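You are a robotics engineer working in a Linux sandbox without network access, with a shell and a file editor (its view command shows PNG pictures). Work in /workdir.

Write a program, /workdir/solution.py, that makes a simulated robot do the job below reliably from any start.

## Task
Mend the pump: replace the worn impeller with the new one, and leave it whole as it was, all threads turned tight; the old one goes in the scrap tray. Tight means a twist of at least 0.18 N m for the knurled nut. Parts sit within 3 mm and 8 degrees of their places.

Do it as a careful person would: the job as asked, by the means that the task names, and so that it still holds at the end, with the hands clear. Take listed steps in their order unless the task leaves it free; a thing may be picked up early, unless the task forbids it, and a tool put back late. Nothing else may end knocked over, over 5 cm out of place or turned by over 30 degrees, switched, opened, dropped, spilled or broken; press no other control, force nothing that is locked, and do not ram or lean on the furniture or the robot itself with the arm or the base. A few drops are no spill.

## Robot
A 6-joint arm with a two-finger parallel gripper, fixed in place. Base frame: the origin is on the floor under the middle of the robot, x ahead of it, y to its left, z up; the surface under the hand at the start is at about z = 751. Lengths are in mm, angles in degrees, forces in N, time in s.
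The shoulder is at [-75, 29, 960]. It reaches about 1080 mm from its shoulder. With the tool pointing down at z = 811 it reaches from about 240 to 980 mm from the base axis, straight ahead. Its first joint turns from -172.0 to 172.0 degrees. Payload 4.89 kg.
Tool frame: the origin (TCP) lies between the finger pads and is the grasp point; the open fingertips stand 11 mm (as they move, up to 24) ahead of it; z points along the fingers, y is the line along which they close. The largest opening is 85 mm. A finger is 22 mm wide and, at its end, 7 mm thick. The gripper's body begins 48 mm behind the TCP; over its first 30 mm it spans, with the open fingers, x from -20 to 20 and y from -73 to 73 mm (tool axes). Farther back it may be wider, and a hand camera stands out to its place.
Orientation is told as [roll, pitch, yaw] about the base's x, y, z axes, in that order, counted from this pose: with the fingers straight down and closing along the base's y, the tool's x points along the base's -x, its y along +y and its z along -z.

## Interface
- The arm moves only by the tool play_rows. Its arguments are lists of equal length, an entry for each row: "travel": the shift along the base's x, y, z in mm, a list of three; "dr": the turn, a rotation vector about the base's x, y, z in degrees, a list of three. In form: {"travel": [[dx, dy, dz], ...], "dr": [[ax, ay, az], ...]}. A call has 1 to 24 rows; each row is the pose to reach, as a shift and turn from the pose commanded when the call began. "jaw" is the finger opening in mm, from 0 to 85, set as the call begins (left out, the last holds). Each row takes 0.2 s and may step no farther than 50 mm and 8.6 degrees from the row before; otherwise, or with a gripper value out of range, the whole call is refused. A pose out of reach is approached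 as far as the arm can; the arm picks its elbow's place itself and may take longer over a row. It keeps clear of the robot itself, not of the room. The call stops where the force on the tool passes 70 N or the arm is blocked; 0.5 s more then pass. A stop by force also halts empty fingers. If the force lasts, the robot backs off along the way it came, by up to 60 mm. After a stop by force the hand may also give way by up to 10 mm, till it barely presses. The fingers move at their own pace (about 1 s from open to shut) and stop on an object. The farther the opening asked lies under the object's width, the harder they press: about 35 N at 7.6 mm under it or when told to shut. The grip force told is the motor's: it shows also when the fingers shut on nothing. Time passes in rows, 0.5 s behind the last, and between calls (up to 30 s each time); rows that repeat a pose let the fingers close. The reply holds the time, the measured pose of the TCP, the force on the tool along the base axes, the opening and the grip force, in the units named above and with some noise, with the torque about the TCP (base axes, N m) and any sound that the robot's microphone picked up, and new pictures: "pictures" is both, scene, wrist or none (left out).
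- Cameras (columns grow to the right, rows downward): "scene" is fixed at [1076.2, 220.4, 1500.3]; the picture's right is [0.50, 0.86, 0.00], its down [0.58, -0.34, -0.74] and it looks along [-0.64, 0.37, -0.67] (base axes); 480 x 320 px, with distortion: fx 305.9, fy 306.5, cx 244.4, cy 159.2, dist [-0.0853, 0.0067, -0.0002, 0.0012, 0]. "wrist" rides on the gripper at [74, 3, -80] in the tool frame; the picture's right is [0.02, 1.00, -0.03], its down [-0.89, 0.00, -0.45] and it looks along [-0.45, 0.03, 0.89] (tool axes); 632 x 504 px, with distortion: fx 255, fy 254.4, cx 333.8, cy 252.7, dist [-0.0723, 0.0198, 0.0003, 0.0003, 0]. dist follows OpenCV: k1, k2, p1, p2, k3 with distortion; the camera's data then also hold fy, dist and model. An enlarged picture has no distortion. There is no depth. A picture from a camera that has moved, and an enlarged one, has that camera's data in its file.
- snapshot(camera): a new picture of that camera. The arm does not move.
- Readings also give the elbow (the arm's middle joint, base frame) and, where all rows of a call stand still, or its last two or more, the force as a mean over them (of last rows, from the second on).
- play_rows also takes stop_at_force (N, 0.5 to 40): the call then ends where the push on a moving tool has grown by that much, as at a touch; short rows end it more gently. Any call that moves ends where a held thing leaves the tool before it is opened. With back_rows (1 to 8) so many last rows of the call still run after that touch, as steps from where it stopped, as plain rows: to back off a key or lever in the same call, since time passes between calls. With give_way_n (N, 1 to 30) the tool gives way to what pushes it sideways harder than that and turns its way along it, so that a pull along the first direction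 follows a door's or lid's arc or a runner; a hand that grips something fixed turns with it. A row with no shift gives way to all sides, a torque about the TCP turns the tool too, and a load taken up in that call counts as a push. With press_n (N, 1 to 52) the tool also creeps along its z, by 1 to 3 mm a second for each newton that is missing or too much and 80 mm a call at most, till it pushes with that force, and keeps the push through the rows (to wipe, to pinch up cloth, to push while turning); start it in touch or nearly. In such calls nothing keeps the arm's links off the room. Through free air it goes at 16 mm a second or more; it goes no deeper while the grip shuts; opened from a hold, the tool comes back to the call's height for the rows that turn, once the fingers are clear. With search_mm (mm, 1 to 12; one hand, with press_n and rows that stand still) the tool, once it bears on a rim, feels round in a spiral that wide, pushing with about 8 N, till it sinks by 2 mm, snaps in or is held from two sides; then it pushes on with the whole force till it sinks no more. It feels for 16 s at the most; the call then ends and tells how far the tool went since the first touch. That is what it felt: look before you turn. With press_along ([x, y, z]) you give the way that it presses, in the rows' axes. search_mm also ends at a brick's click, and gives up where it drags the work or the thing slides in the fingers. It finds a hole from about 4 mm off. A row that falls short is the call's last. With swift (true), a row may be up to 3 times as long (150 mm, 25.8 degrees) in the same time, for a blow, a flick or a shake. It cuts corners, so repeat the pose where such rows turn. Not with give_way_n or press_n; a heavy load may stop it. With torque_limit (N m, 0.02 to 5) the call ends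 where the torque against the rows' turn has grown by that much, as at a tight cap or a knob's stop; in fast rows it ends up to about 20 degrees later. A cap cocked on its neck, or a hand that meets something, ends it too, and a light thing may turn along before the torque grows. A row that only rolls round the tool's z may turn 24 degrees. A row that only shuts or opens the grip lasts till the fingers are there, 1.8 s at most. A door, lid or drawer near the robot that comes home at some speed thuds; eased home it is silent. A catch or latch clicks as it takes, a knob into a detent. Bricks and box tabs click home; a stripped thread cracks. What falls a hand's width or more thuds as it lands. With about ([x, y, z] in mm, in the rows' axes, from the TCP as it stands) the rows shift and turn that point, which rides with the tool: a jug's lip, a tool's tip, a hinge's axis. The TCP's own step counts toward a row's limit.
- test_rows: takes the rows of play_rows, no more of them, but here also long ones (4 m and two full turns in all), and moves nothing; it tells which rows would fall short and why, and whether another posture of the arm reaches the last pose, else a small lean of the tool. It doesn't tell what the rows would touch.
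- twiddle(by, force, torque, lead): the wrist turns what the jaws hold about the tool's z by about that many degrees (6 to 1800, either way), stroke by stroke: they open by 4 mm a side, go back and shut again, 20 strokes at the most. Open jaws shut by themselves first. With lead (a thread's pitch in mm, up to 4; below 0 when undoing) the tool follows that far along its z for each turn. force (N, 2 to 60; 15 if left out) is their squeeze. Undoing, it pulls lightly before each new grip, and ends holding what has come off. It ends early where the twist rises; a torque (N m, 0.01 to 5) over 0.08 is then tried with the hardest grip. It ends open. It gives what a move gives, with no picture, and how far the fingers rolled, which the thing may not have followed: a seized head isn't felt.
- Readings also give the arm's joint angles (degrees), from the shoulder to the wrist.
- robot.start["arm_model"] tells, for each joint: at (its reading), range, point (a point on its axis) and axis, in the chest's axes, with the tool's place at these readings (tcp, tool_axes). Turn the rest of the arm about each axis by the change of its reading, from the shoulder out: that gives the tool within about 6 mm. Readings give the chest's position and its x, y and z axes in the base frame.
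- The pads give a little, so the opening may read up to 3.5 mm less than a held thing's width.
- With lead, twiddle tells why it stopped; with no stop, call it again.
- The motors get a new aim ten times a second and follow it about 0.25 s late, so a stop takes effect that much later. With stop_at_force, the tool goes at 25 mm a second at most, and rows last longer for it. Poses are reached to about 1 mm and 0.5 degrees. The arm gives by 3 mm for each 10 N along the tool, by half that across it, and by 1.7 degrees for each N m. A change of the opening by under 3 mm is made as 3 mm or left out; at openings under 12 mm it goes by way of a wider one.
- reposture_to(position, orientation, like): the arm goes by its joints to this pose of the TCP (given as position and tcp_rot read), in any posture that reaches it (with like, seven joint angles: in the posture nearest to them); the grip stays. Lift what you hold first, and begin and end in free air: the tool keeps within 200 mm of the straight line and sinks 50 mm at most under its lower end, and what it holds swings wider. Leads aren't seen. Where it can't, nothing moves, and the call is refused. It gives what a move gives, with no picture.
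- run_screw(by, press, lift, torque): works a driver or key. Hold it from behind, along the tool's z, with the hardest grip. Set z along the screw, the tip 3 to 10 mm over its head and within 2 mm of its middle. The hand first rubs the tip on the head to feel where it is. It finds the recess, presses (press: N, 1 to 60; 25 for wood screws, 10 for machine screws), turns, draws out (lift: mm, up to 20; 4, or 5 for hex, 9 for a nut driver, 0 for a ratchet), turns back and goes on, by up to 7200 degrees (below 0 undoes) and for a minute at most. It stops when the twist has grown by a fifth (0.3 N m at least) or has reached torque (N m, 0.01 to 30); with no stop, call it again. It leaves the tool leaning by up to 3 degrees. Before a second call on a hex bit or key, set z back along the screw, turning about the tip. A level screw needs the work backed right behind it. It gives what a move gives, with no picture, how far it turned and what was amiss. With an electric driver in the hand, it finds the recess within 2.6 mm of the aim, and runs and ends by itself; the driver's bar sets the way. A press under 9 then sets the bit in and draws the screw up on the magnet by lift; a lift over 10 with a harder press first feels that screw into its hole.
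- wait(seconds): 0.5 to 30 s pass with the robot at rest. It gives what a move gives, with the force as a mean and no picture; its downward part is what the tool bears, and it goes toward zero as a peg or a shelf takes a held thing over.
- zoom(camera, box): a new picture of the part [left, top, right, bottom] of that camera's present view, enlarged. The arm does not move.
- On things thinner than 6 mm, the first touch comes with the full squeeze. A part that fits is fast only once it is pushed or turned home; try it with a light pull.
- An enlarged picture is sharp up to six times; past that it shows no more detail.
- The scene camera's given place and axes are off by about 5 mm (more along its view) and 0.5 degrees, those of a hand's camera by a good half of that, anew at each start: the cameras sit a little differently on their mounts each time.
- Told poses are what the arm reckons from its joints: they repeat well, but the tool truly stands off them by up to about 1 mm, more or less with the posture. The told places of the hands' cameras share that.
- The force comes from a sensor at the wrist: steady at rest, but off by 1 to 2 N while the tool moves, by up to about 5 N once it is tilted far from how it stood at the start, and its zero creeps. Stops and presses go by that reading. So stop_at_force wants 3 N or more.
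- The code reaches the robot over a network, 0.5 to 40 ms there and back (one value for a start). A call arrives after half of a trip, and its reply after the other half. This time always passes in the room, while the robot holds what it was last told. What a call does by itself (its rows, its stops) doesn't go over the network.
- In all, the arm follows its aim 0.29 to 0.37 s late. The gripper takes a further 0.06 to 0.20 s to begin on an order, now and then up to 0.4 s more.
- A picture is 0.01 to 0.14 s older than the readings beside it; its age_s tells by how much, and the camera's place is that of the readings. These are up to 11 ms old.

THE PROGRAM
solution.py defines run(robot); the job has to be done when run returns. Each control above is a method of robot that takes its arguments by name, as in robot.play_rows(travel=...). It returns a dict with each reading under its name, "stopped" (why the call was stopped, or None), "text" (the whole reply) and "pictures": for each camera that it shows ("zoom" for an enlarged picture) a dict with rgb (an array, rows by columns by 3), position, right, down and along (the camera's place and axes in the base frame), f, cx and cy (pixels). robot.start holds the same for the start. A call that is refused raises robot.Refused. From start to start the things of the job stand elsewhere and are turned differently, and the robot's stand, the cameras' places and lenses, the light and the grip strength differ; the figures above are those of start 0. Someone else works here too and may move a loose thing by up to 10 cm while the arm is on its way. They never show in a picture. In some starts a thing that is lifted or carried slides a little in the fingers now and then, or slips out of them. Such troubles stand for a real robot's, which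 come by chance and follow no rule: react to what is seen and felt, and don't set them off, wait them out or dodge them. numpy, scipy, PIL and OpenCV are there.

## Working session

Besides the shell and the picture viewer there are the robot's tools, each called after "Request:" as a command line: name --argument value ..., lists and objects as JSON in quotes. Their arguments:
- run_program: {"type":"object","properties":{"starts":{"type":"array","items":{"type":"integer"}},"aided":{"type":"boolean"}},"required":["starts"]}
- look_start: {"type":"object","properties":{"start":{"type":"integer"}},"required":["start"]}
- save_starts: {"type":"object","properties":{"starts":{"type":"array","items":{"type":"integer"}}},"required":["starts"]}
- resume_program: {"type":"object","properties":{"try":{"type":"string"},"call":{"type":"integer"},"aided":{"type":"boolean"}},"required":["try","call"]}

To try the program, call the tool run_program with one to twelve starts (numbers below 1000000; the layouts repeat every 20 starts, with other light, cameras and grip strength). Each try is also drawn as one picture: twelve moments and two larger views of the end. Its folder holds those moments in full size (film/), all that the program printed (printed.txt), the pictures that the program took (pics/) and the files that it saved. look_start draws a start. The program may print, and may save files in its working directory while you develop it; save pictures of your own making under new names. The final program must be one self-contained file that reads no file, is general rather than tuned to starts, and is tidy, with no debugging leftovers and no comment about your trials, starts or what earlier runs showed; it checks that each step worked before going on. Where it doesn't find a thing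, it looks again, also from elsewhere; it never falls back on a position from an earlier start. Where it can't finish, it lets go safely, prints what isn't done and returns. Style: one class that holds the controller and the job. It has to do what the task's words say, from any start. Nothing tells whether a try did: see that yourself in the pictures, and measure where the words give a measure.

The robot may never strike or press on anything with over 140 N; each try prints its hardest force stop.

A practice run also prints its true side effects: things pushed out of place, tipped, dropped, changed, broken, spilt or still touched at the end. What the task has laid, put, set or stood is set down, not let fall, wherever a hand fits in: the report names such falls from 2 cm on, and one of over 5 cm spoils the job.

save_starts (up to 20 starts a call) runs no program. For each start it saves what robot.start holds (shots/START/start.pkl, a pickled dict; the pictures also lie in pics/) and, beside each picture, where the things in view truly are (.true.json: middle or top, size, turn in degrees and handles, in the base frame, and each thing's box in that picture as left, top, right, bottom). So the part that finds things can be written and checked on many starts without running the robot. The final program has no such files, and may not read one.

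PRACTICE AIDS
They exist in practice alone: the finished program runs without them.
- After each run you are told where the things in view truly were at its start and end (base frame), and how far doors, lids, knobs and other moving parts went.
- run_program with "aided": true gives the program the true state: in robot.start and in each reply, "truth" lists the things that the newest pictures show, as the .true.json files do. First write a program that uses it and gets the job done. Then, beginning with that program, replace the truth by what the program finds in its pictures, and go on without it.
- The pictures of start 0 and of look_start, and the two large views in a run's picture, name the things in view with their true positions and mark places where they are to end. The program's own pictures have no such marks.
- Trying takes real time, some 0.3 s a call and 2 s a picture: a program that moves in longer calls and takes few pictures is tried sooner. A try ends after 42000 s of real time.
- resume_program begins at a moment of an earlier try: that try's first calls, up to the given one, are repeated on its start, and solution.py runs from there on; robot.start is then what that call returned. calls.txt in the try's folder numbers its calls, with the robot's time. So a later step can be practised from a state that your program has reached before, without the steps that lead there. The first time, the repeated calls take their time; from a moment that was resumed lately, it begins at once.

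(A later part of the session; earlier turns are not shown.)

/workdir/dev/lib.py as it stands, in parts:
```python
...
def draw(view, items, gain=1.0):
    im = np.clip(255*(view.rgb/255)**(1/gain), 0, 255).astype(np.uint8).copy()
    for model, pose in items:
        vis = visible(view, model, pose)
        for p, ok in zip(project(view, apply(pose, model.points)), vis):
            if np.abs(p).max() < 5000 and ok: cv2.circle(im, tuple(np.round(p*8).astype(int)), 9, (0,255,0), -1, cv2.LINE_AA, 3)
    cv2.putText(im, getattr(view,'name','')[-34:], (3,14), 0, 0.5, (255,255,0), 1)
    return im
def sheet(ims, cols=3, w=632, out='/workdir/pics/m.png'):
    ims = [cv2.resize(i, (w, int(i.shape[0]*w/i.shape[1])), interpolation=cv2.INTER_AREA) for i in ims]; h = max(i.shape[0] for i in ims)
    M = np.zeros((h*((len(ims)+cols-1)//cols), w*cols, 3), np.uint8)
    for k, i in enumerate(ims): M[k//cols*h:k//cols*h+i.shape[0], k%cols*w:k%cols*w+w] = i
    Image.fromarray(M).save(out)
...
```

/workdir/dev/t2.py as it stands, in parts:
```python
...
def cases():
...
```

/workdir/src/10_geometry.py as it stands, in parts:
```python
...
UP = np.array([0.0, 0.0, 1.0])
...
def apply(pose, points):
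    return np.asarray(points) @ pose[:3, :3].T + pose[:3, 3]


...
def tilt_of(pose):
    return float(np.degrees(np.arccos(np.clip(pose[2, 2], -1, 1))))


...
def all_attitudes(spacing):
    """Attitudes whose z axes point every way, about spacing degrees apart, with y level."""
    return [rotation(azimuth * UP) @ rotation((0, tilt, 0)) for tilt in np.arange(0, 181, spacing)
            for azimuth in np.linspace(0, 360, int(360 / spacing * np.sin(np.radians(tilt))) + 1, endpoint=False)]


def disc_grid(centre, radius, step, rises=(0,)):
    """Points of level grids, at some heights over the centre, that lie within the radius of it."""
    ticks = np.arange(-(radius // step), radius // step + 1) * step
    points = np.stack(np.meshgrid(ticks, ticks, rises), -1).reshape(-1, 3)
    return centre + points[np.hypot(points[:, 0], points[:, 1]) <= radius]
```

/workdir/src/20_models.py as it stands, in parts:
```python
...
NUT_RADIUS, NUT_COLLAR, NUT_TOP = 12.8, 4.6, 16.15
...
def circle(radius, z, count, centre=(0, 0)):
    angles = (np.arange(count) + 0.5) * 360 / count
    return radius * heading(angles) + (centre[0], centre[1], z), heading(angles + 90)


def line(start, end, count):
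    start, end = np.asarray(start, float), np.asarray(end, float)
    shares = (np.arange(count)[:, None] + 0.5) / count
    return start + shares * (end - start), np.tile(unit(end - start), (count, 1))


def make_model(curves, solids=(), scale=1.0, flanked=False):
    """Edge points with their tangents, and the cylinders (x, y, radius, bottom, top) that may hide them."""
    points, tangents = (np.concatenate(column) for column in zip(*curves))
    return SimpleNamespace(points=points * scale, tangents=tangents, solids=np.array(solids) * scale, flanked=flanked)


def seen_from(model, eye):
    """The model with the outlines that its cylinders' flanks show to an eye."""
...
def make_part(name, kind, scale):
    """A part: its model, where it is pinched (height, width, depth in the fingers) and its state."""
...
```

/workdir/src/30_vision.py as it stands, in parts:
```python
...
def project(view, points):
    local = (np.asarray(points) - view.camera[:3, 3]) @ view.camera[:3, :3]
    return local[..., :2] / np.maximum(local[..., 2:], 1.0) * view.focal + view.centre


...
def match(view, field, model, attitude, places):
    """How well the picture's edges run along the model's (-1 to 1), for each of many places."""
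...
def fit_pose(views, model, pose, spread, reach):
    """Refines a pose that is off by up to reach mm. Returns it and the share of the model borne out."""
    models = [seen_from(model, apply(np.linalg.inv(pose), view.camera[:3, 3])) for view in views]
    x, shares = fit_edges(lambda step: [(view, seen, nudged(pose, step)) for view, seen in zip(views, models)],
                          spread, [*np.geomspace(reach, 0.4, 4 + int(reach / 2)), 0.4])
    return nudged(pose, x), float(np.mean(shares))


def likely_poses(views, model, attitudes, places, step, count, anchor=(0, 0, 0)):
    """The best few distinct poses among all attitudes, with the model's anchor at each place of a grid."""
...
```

```bash
cd /workdir && cat > /tmp/a.py <<'EOF'
__name__='x'
exec(open('/workdir/dev/t2.py').read())
ims=[]
for f,n,kind,vs,t in cases():
    print(f[18:-7],t['tilt'],round(t['centre'][2]-vs[0].d['table']),t['size'],t['foot_top_z'][1]-t['foot_top_z'][0],round(vs[0].d['scale'],3))
    if kind=='nut' and t['tilt']>60:
        for v in vs:
            im=draw(v,[],1.5); u=project(v,t['centre']).astype(int); im=np.pad(im,((200,200),(200,200),(0,0)))[u[1]+50:u[1]+350,u[0]+50:u[0]+350]; ims.append(im)
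sheet(ims,6,260)
EOF
python3 /tmp/a.py
```

```text
start1/new 8 145 [81.0, 81.0, 30.0] 46.0 1.057
start1/nut00 0 8 [27.0, 27.0, 17.0] 17.0 1.057
start1/nut10 0 17 [27.0, 27.0, 17.0] 18.0 1.057
start1/nut20 90 12 [27.0, 27.0, 17.0] 36.0 1.057
start1/worn 144 31 [81.0, 81.0, 30.0] 82.0 1.057
start10/cover 20 40 [141.0, 137.0, 32.0] 92.0 1.118
start10/new 20 160 [85.0, 85.0, 32.0] 64.0 1.118
start10/nut00 0 172 [29.0, 29.0, 18.0] 18.0 1.118
start10/nut10 0 151 [29.0, 29.0, 18.0] 18.0 1.118
start10/nut11 90 21 [29.0, 29.0, 18.0] 37.0 1.118
start10/nut20 45 20 [29.0, 29.0, 18.0] 39.0 1.118
start10/worn 89 10 [85.0, 85.0, 32.0] 115.0 1.118
start13/cover 12 155 [138.0, 135.0, 31.0] 66.0 1.101
start13/new 146 19 [84.0, 84.0, 31.0] 89.0 1.101
start13/nut00 180 17 [28.0, 28.0, 18.0] 17.0 1.101
start13/nut10 90 22 [28.0, 28.0, 18.0] 37.0 1.101
start13/nut20 180 8 [28.0, 28.0, 18.0] 18.0 1.101
start13/worn 22 41 [84.0, 84.0, 31.0] 69.0 1.101
start14/cover 180 14 [125.0, 122.0, 28.0] 28.0 0.994
start14/new 126 25 [76.0, 76.0, 28.0] 85.0 0.994
start14/nut00 45 19 [26.0, 26.0, 16.0] 35.0 0.994
start14/nut10 180 17 [26.0, 26.0, 16.0] 16.0 0.994
start14/nut20 0 8 [26.0, 26.0, 16.0] 16.0 0.994
start14/worn 82 46 [76.0, 76.0, 28.0] 104.0 0.994
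start15/nut00 45 -740 [28.0, 28.0, 18.0] 38.0 1.099
start15/nut10 90 11 [28.0, 28.0, 18.0] 37.0 1.099
start16/nut00 0 143 [27.0, 27.0, 17.0] 17.0 1.057
start16/nut01 0 143 [27.0, 27.0, 17.0] 17.0 1.057
start16/nut10 29 19 [27.0, 27.0, 17.0] 33.0 1.057
start16/nut20 0 7 [27.0, 27.0, 17.0] 17.0 1.057
start16/worn 8 144 [81.0, 81.0, 30.0] 43.0 1.057
start18/nut00 0 134 [25.0, 25.0, 16.0] 17.0 0.987
start18/nut01 0 129 [25.0, 25.0, 16.0] 16.0 0.987
start18/nut10 0 134 [25.0, 25.0, 16.0] 16.0 0.987
start18/nut11 44 139 [25.0, 25.0, 16.0] 30.0 0.987
start19/nut00 0 141 [28.0, 28.0, 17.0] 17.0 1.083
start2/nut00 0 140 [26.0, 26.0, 17.0] 17.0 1.022
start2/nut01 42 11 [26.0, 26.0, 17.0] 37.0 1.022
start4/nut00 0 139 [27.0, 27.0, 17.0] 17.0 1.061
start4/nut10 0 21 [27.0, 27.0, 17.0] 17.0 1.061
start4/nut20 90 12 [27.0, 27.0, 17.0] 36.0 1.061
start5/nut00 0 138 [27.0, 27.0, 17.0] 17.0 1.056
start5/nut10 90 22 [27.0, 27.0, 17.0] 36.0 1.056
start5/nut20 90 13 [27.0, 27.0, 17.0] 35.0 1.056
start6/nut00 90 147 [28.0, 28.0, 18.0] 37.0 1.096
```

View /workdir/pics/m.png

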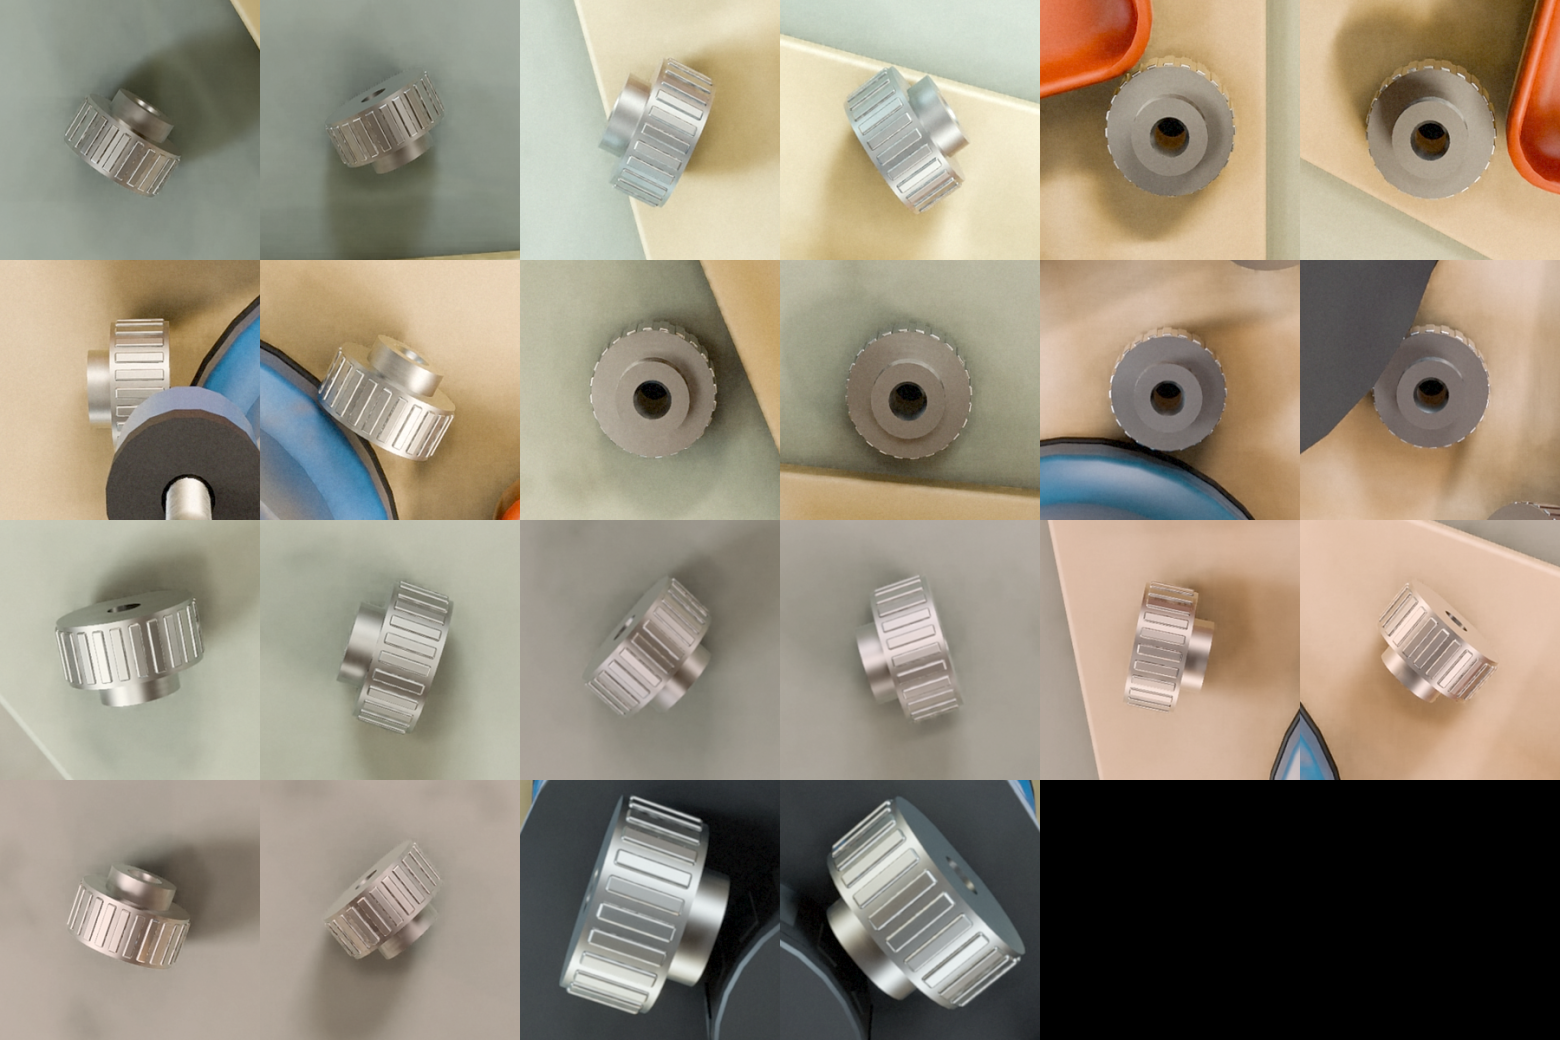

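```bash
cd /workdir && cat > /tmp/a.py <<'EOF'
__name__='x'
exec(open('/workdir/dev/t2.py').read())
def nut_outline(s,R=12.6,rc=7.1,hc=5.5,top=NUT_TOP,hole=3.05,ridges=2):
    solids=[(R,hc,top),(rc,0,hc)]
    rims = [(radius, z) for radius, *ends in solids for z in ends] + [(hole,0),(hole,top)]
    curves=[circle(radius, z, int(10 + 26 * round(radius) / 13)) if 0 else circle(radius,z,n) for (radius, z),n in zip(rims,(36,36,26,16,16,16))]
    if ridges: curves+=[line(p+(hc+1)*UP,p+(top-1)*UP,ridges) for p in circle(R,0,30)[0]]
    return make_model(curves,[(0,0,*so) for so in solids],s,flanked=True)
rng=np.random.default_rng(0); ims=[]; D=[]
for f,n,kind,vs,t in cases():
    if kind!='nut' or t['centre'][2]<500: continue
    s=vs[0].d['scale']; p=make_part(n,kind,s); m=nut_outline(s); t0=time.time()
    step=1.5
    c=np.array(t['centre'])+rng.uniform(-1,1,3)*(step,step,3*step)
    poses=likely_poses(vs,m,all_attitudes(15),disc_grid(c,4*step,step,np.arange(-7,8)*step),step,8,p.top/2*UP)
    fits=sorted([fit_pose(vs,m,q,(4,4,4,8,8,8),step) for q in poses],key=lambda f:-f[1])
    q=fits[0][0]
    print(f[18:-7].ljust(16),'true',t['tilt'],'err',apply(q,p.top/2*UP)-t['centre'],' '.join('%.0f:%.2f'%(tilt_of(a),b) for a,b in fits),'%.1fs'%(time.time()-t0))
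    if t['tilt']>60: ims+= [np.pad(draw(v,[(seen_from(m,apply(np.linalg.inv(q),v.camera[:3,3])),q)],1.4),((200,200),(200,200),(0,0)))[u[1]+50:u[1]+350,u[0]+50:u[0]+350] for v in vs for u in [project(v,t['centre']).astype(int)]]
sheet(ims,6,260)
EOF
python3 /tmp/a.py
```

```text
start1/nut00     true 0 err [ 0.28 -0.05  1.45] 3:0.50 3:0.50 4:0.50 3:0.50 15:0.46 16:0.43 21:0.40 16:0.31 0.6s
start1/nut10     true 0 err [-0.06  0.23  1.97] 7:0.50 5:0.49 11:0.47 7:0.46 16:0.46 25:0.40 4:0.39 11:0.37 0.8s
start1/nut20     true 90 err [ 0.4  -1.19  1.74] 88:0.51 88:0.50 44:0.30 48:0.30 14:0.29 15:0.27 31:0.26 32:0.25 0.7s
start10/nut00    true 0 err [-0.5   0.84  0.89] 4:0.50 8:0.50 12:0.46 20:0.45 3:0.44 22:0.42 16:0.40 16:0.38 0.8s
start10/nut10    true 0 err [-0.83 -0.01  2.  ] 2:0.54 3:0.53 17:0.47 15:0.46 18:0.45 35:0.38 179:0.35 175:0.34 0.8s
start10/nut11    true 90 err [-0.34 -0.41  1.51] 91:0.53 90:0.53 89:0.48 87:0.47 92:0.46 90:0.44 91:0.44 89:0.43 0.8s
start10/nut20    true 45 err [-0.66 -0.32  0.04] 42:0.61 43:0.59 42:0.59 43:0.57 39:0.51 38:0.50 138:0.38 150:0.37 0.8s
start13/nut00    true 180 err [ 0.68 -0.87 -1.18] 14:0.46 6:0.45 12:0.45 173:0.41 11:0.39 170:0.39 32:0.35 169:0.31 0.7s
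start13/nut10    true 90 err [-1.2   0.07 -0.14] 91:0.44 91:0.44 91:0.42 90:0.35 77:0.34 96:0.32 100:0.31 77:0.29 0.7s
start13/nut20    true 180 err [0.13 0.93 0.59] 176:0.39 5:0.38 176:0.37 5:0.37 178:0.37 29:0.34 13:0.33 154:0.31 0.7s
start14/nut00    true 45 err [-0.39 -0.19  1.44] 44:0.65 44:0.64 44:0.63 39:0.54 136:0.40 138:0.37 47:0.32 13:0.30 0.8s
start14/nut10    true 180 err [-0.83  0.51 -4.68] 10:0.45 14:0.45 14:0.45 11:0.44 171:0.43 17:0.37 26:0.35 168:0.31 0.7s
start14/nut20    true 0 err [-0.71  0.47 -0.07] 6:0.51 2:0.51 3:0.50 12:0.39 11:0.36 26:0.36 38:0.30 134:0.28 0.7s
start15/nut10    true 90 err [0.46 0.71 1.23] 90:0.62 90:0.62 90:0.61 90:0.49 74:0.39 15:0.32 34:0.28 32:0.25 0.7s
start16/nut00    true 0 err [ 0.2  -0.16  1.02] 2:0.57 2:0.54 19:0.45 2:0.43 3:0.40 24:0.40 177:0.35 31:0.33 0.8s
start16/nut01    true 0 err [ 0.01 -0.18  1.36] 2:0.55 4:0.52 17:0.48 19:0.47 25:0.37 176:0.33 6:0.32 31:0.31 0.8s
start16/nut10    true 29 err [-0.27  0.39  1.92] 28:0.54 28:0.54 29:0.44 8:0.42 15:0.41 15:0.40 12:0.39 39:0.30 0.7s
start16/nut20    true 0 err [ 0.74 -0.49  0.59] 4:0.47 3:0.46 14:0.44 14:0.42 10:0.42 19:0.41 19:0.40 14:0.35 0.7s
start18/nut00    true 0 err [-0.46 -0.29  2.18] 2:0.58 1:0.53 16:0.45 23:0.45 3:0.44 21:0.42 178:0.39 178:0.36 0.8s
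start18/nut01    true 0 err [ 0.03 -0.54  1.92] 2:0.49 12:0.48 20:0.42 19:0.42 17:0.37 29:0.36 39:0.33 165:0.33 0.6s
start18/nut10    true 0 err [0.08 0.09 2.07] 3:0.54 20:0.47 3:0.46 5:0.46 19:0.45 26:0.38 178:0.36 6:0.36 0.7s
start18/nut11    true 44 err [-0.34 -0.97  1.56] 42:0.61 37:0.58 45:0.56 51:0.45 135:0.42 43:0.33 9:0.32 17:0.25 0.7s
start19/nut00    true 0 err [0.69 0.77 0.64] 6:0.54 11:0.53 13:0.49 12:0.47 11:0.46 14:0.43 37:0.38 35:0.38 0.7s
start2/nut00     true 0 err [-0.02 -0.2   1.19] 3:0.60 2:0.58 2:0.52 18:0.48 20:0.48 20:0.48 2:0.45 36:0.39 0.8s
start2/nut01     true 42 err [ 0.3  -0.65  0.13] 41:0.66 41:0.66 41:0.65 37:0.55 42:0.49 137:0.41 134:0.40 56:0.38 0.7s
start4/nut00     true 0 err [ 0.57 -0.49  1.54] 5:0.59 3:0.56 17:0.50 17:0.50 19:0.46 22:0.45 11:0.45 41:0.33 0.7s
start4/nut10     true 0 err [0.34 1.07 5.05] 12:0.47 3:0.46 4:0.45 14:0.45 25:0.41 24:0.41 24:0.40 14:0.40 0.7s
start4/nut20     true 90 err [ 0.51 -0.91  2.35] 91:0.63 90:0.58 92:0.52 91:0.51 92:0.48 89:0.45 91:0.45 91:0.44 0.7s
start5/nut00     true 0 err [1.07 0.68 1.22] 6:0.56 2:0.53 20:0.48 1:0.47 14:0.46 16:0.45 40:0.37 5:0.35 0.7s
start5/nut10     true 90 err [-0.09 -0.14 -0.28] 90:0.61 89:0.60 89:0.54 90:0.47 49:0.31 44:0.30 44:0.30 148:0.28 0.7s
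start5/nut20     true 90 err [ 0.47 -0.11 -2.57] 90:0.58 88:0.55 105:0.43 109:0.38 103:0.37 59:0.37 46:0.33 14:0.26 0.6s
start6/nut00     true 90 err [-0.33  0.43  3.59] 90:0.68 91:0.60 92:0.56 89:0.55 91:0.54 91:0.48 94:0.43 91:0.43 0.7s
```

View /workdir/pics/m.png

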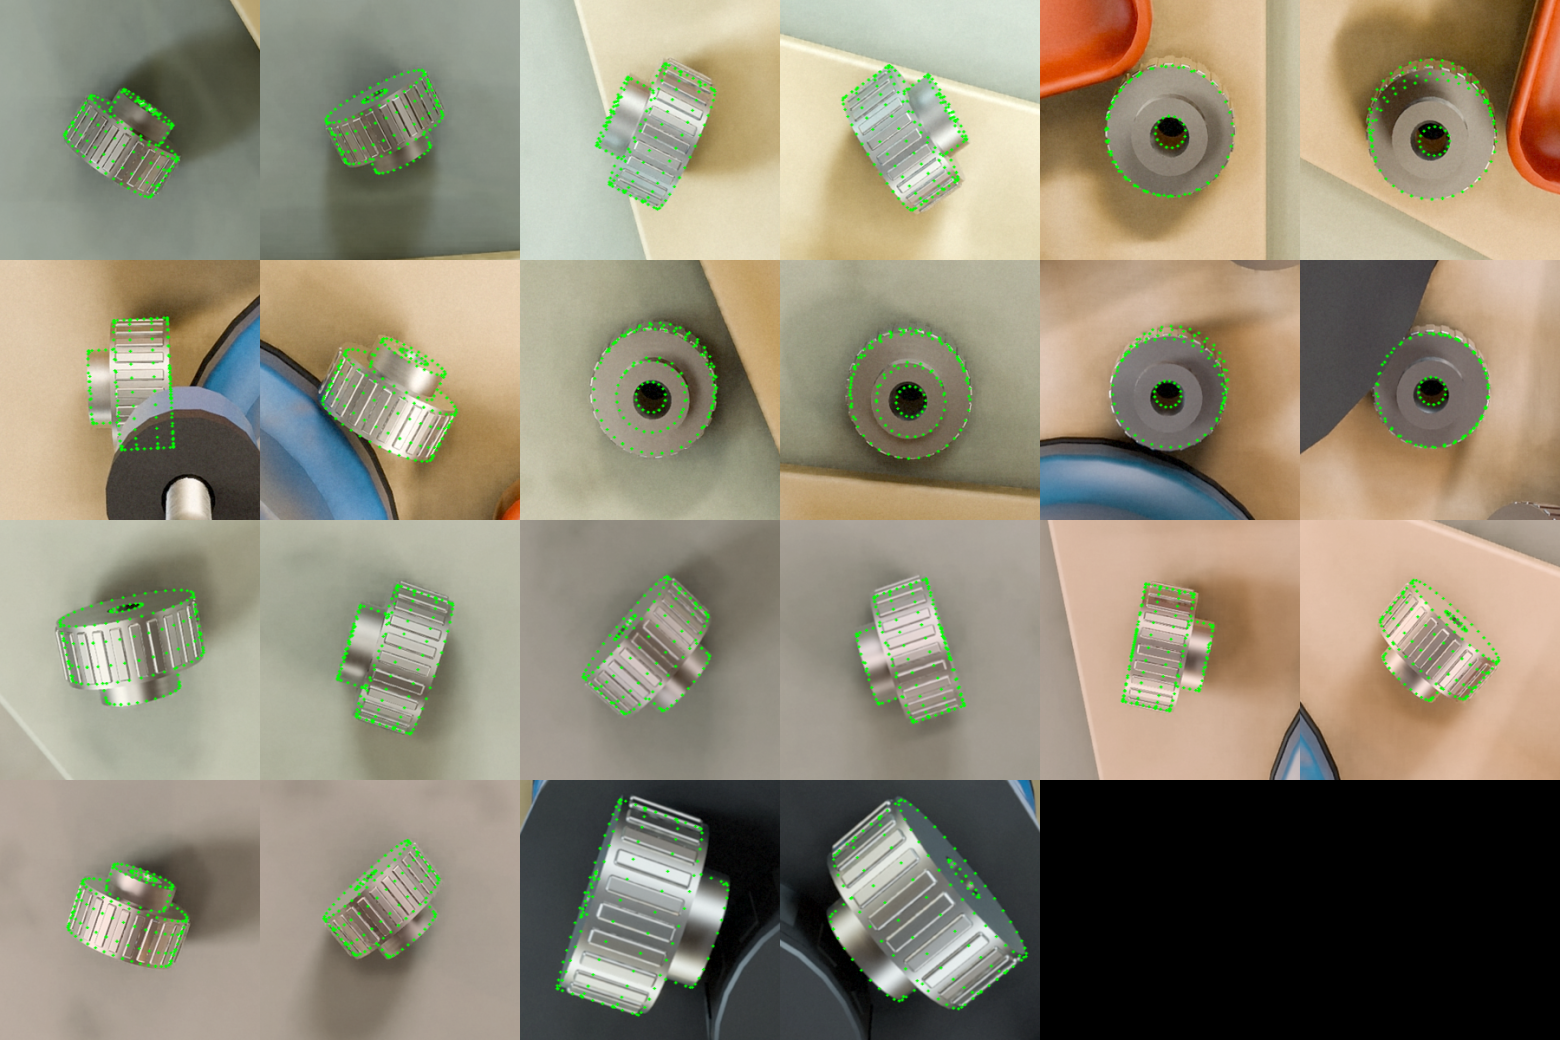

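```bash
cd /workdir && cat > /tmp/a.py <<'EOF'
import sys,re,glob
for d in sorted(glob.glob('/workdir/runs/012_start*')):
    L=open(d+'/log.txt').read().split('\n'); out=[]; on=False; j=0; pk=[]
    for l in L:
        m=re.search(r' j (-?[\d.]+) .* Tz (-?[\d.]+) gap ([\d.]+) ([\d.]+)',l)
        if l.startswith('< survey'): s=float(re.search(r'scale ([\d.]+)',l).group(1)); rim=float(re.search(r'pump \[(.*?)\]',l).group(1).split()[2])
        if re.match(r'< sight \w+ nut \[',l): z=float(re.search(r'\[(.*?)\]',l).group(1).split()[2])
        if l.startswith('> run_down'): on=True; t=0
        if m:
            if on and float(m.group(4))>20 and 'jaw' not in l: t+=float(m.group(1))-j; g=m.group(4)
            j=float(m.group(1)); pk.append(float(m.group(2)))
        if on and l.startswith('< twist_up True'): on=False; out.append('%.1f:%+.1f'%(t/360,(z-rim)/s-5-t/360))
    print(d[-7:],'%.3f'%s,out,'maxT',max(pk),min(pk),'grip',g)
EOF
python3 /tmp/a.py; for s in 20 21 24 30 33; do n=$(grep -n "attempt put the worn" runs/012_start$s/log.txt | cut -d: -f1); sed -n "$n,\$p" runs/012_start$s/log.txt | grep -A1 -m1 "'jaw': 0" | cut -c1-200; done; grep -B12 -A3 -m1 "^! grasp" runs/012_start33/log.txt | grep -E "^<|fit" | cut -c1-160;  grep -A22 -m1 "^! grasp" runs/012_start33/log.txt | grep -E "^<|fit" | cut -c1-160
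```

```text
start20 1.002 ['7.1:+0.3', '7.1:+0.5', '7.2:+0.2'] maxT 0.42 -0.14 grip 36.1
start21 1.061 ['5.0:+0.1', '5.0:+0.3', '5.0:+0.5', '5.0:+0.8', '5.0:+0.3', '5.0:+0.5'] maxT 0.32 -0.26 grip 41.9
start22 1.020 ['6.9:-0.4', '6.9:+0.3', '6.9:-0.2'] maxT 0.4 -0.18 grip 33.7
start24 1.055 ['5.6:-0.3', '5.6:-0.1', '5.6:-0.7'] maxT 0.38 -0.24 grip 45.3
start25 1.050 ['6.5:-0.4', '6.5:+0.3', '6.5:-0.4'] maxT 0.37 -0.13 grip 38.8
start26 1.101 ['5.4:+0.2', '5.4:+0.3', '5.4:+0.2', '5.4:+0.2', '5.3:+0.2', '5.3:+0.2'] maxT 0.29 -0.14 grip 43.3
start27 1.137 ['5.2:+0.3', '5.2:+0.5', '5.2:+0.7', '5.2:+0.1', '5.2:+0.1', '5.2:-0.0'] maxT 0.41 -0.33 grip 30.6
start29 1.074 [] maxT 0.03 -0.05 grip 30.6
start30 1.120 ['5.9:+0.1', '5.9:+0.1', '6.0:+0.2'] maxT 0.42 -0.29 grip 35.6
start33 1.105 ['6.1:+0.1', '6.0:+0.6', '6.1:+0.2'] maxT 0.39 -0.25 grip 32.5
start34 0.994 ['5.7:+0.4', '5.7:+0.6', '5.7:+0.1'] maxT 0.32 -0.18 grip 40.4
start36 1.057 ['5.1:+0.0', '5.1:+0.0', '5.1:+0.2', '5.1:+0.3', '5.1:-0.3', '5.1:-0.0'] maxT 0.39 -0.27 grip 41.0
  c264 t 417.2 1 [0. 0. 0.] [0. 0. 0.] {'jaw': 0} -> [578.3, 615.9, 889.3] [0.3, 0.2, 31.9] j 8.4 F [0.3, -0.1, 0.1] Tz 0.01 gap 20.9 35.4 
  c265 t 421.0 16 [ 0.   0.  45.3] [0. 0. 0.]  -> [578.4, 615.9, 935.1] [0.4, 0.2, 31.9] j 8.4 F [-0.1, -0.1, -0.6] Tz -0.02 gap 20.9 35.8 
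  c252 t 381.5 1 [0. 0. 0.] [0. 0. 0.] {'jaw': 0} -> [529.2, 501.3, 896.5] [0.2, 0.1, 31.6] j 4.0 F [1.4, -1.7, 0.6] Tz 0.0 gap 22.2 41.8 
  c253 t 385.3 16 [ 0.   0.  47.5] [0. 0. 0.]  -> [529.2, 501.8, 944.4] [0.2, 0.1, 31.6] j 4.0 F [0.6, 0.1, -1.6] Tz -0.01 gap 22.2 41.9 
  c262 t 411.9 1 [0. 0. 0.] [0. 0. 0.] {'jaw': 0} -> [632.4, -367.3, 901.3] [0.0, 0.0, -37.7] j -6.3 F [-0.3, -0.9, 0.0] Tz 0.0 gap 22.4 45.1 
  c263 t 415.7 16 [ 0.   0.  47.3] [0. 0. 0.]  -> [632.1, -367.6, 948.4] [0.0, 0.0, -37.7] j -6.4 F [-0.4, 0.2, -0.6] Tz -0.01 gap 22.4 45.0 
  c258 t 436.2 1 [0. 0. 0.] [0. 0. 0.] {'jaw': 0} -> [377.2, 636.3, 901.6] [-0.2, 0.2, 43.0] j 9.7 F [0.2, -0.2, 1.1] Tz 0.06 gap 23.8 36.0 
  c259 t 440.4 17 [ 0.   0.  49.7] [0. 0. 0.]  -> [376.8, 636.3, 951.0] [-0.1, 0.1, 42.9] j 9.8 F [0.3, 0.8, 0.2] Tz 0.01 gap 23.8 35.6 
  c265 t 449.4 1 [0. 0. 0.] [0. 0. 0.] {'jaw': 0} -> [472.2, 661.9, 898.5] [-0.1, 0.2, 65.7] j -17.4 F [-0.6, 0.1, 0.2] Tz 0.02 gap 23.2 32.4 
  c266 t 453.5 17 [ 0.   0.  49.1] [0. 0. 0.]  -> [471.7, 661.8, 948.0] [-0.1, 0.2, 65.7] j -17.4 F [-0.2, -0.6, -0.8] Tz -0.01 gap 23.2 32.7 
    fit pic 54 n 216 [671.27 449.65 750.83] yaw -5.0 tilt 0.2 share 0.75 0.0s
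< sight cover [671.27 449.65 750.83] yaw -5.0 tilt 0.2 ERR [0.24 0.16 0.51] yaw -0.0 tilt 0
    fit pic 55 n 216 [678.53 449.81 747.43] yaw -14.1 tilt 0.2 share 0.06 0.0s
< sight cover None 
    fit pic 56 n 290 [472.22 661.83 880.4 ] yaw 20.6 tilt 0.0 share 0.66 0.0s
< sight_pump [472.22 661.83 880.4 ] yaw 20.6 tilt 0.0 lifts [7. 7. 7.]
    fit pic 57 n 216 [674.44 452.22 750.98] yaw -4.4 tilt 0.5 share 0.05 0.0s
< sight cover None 
```

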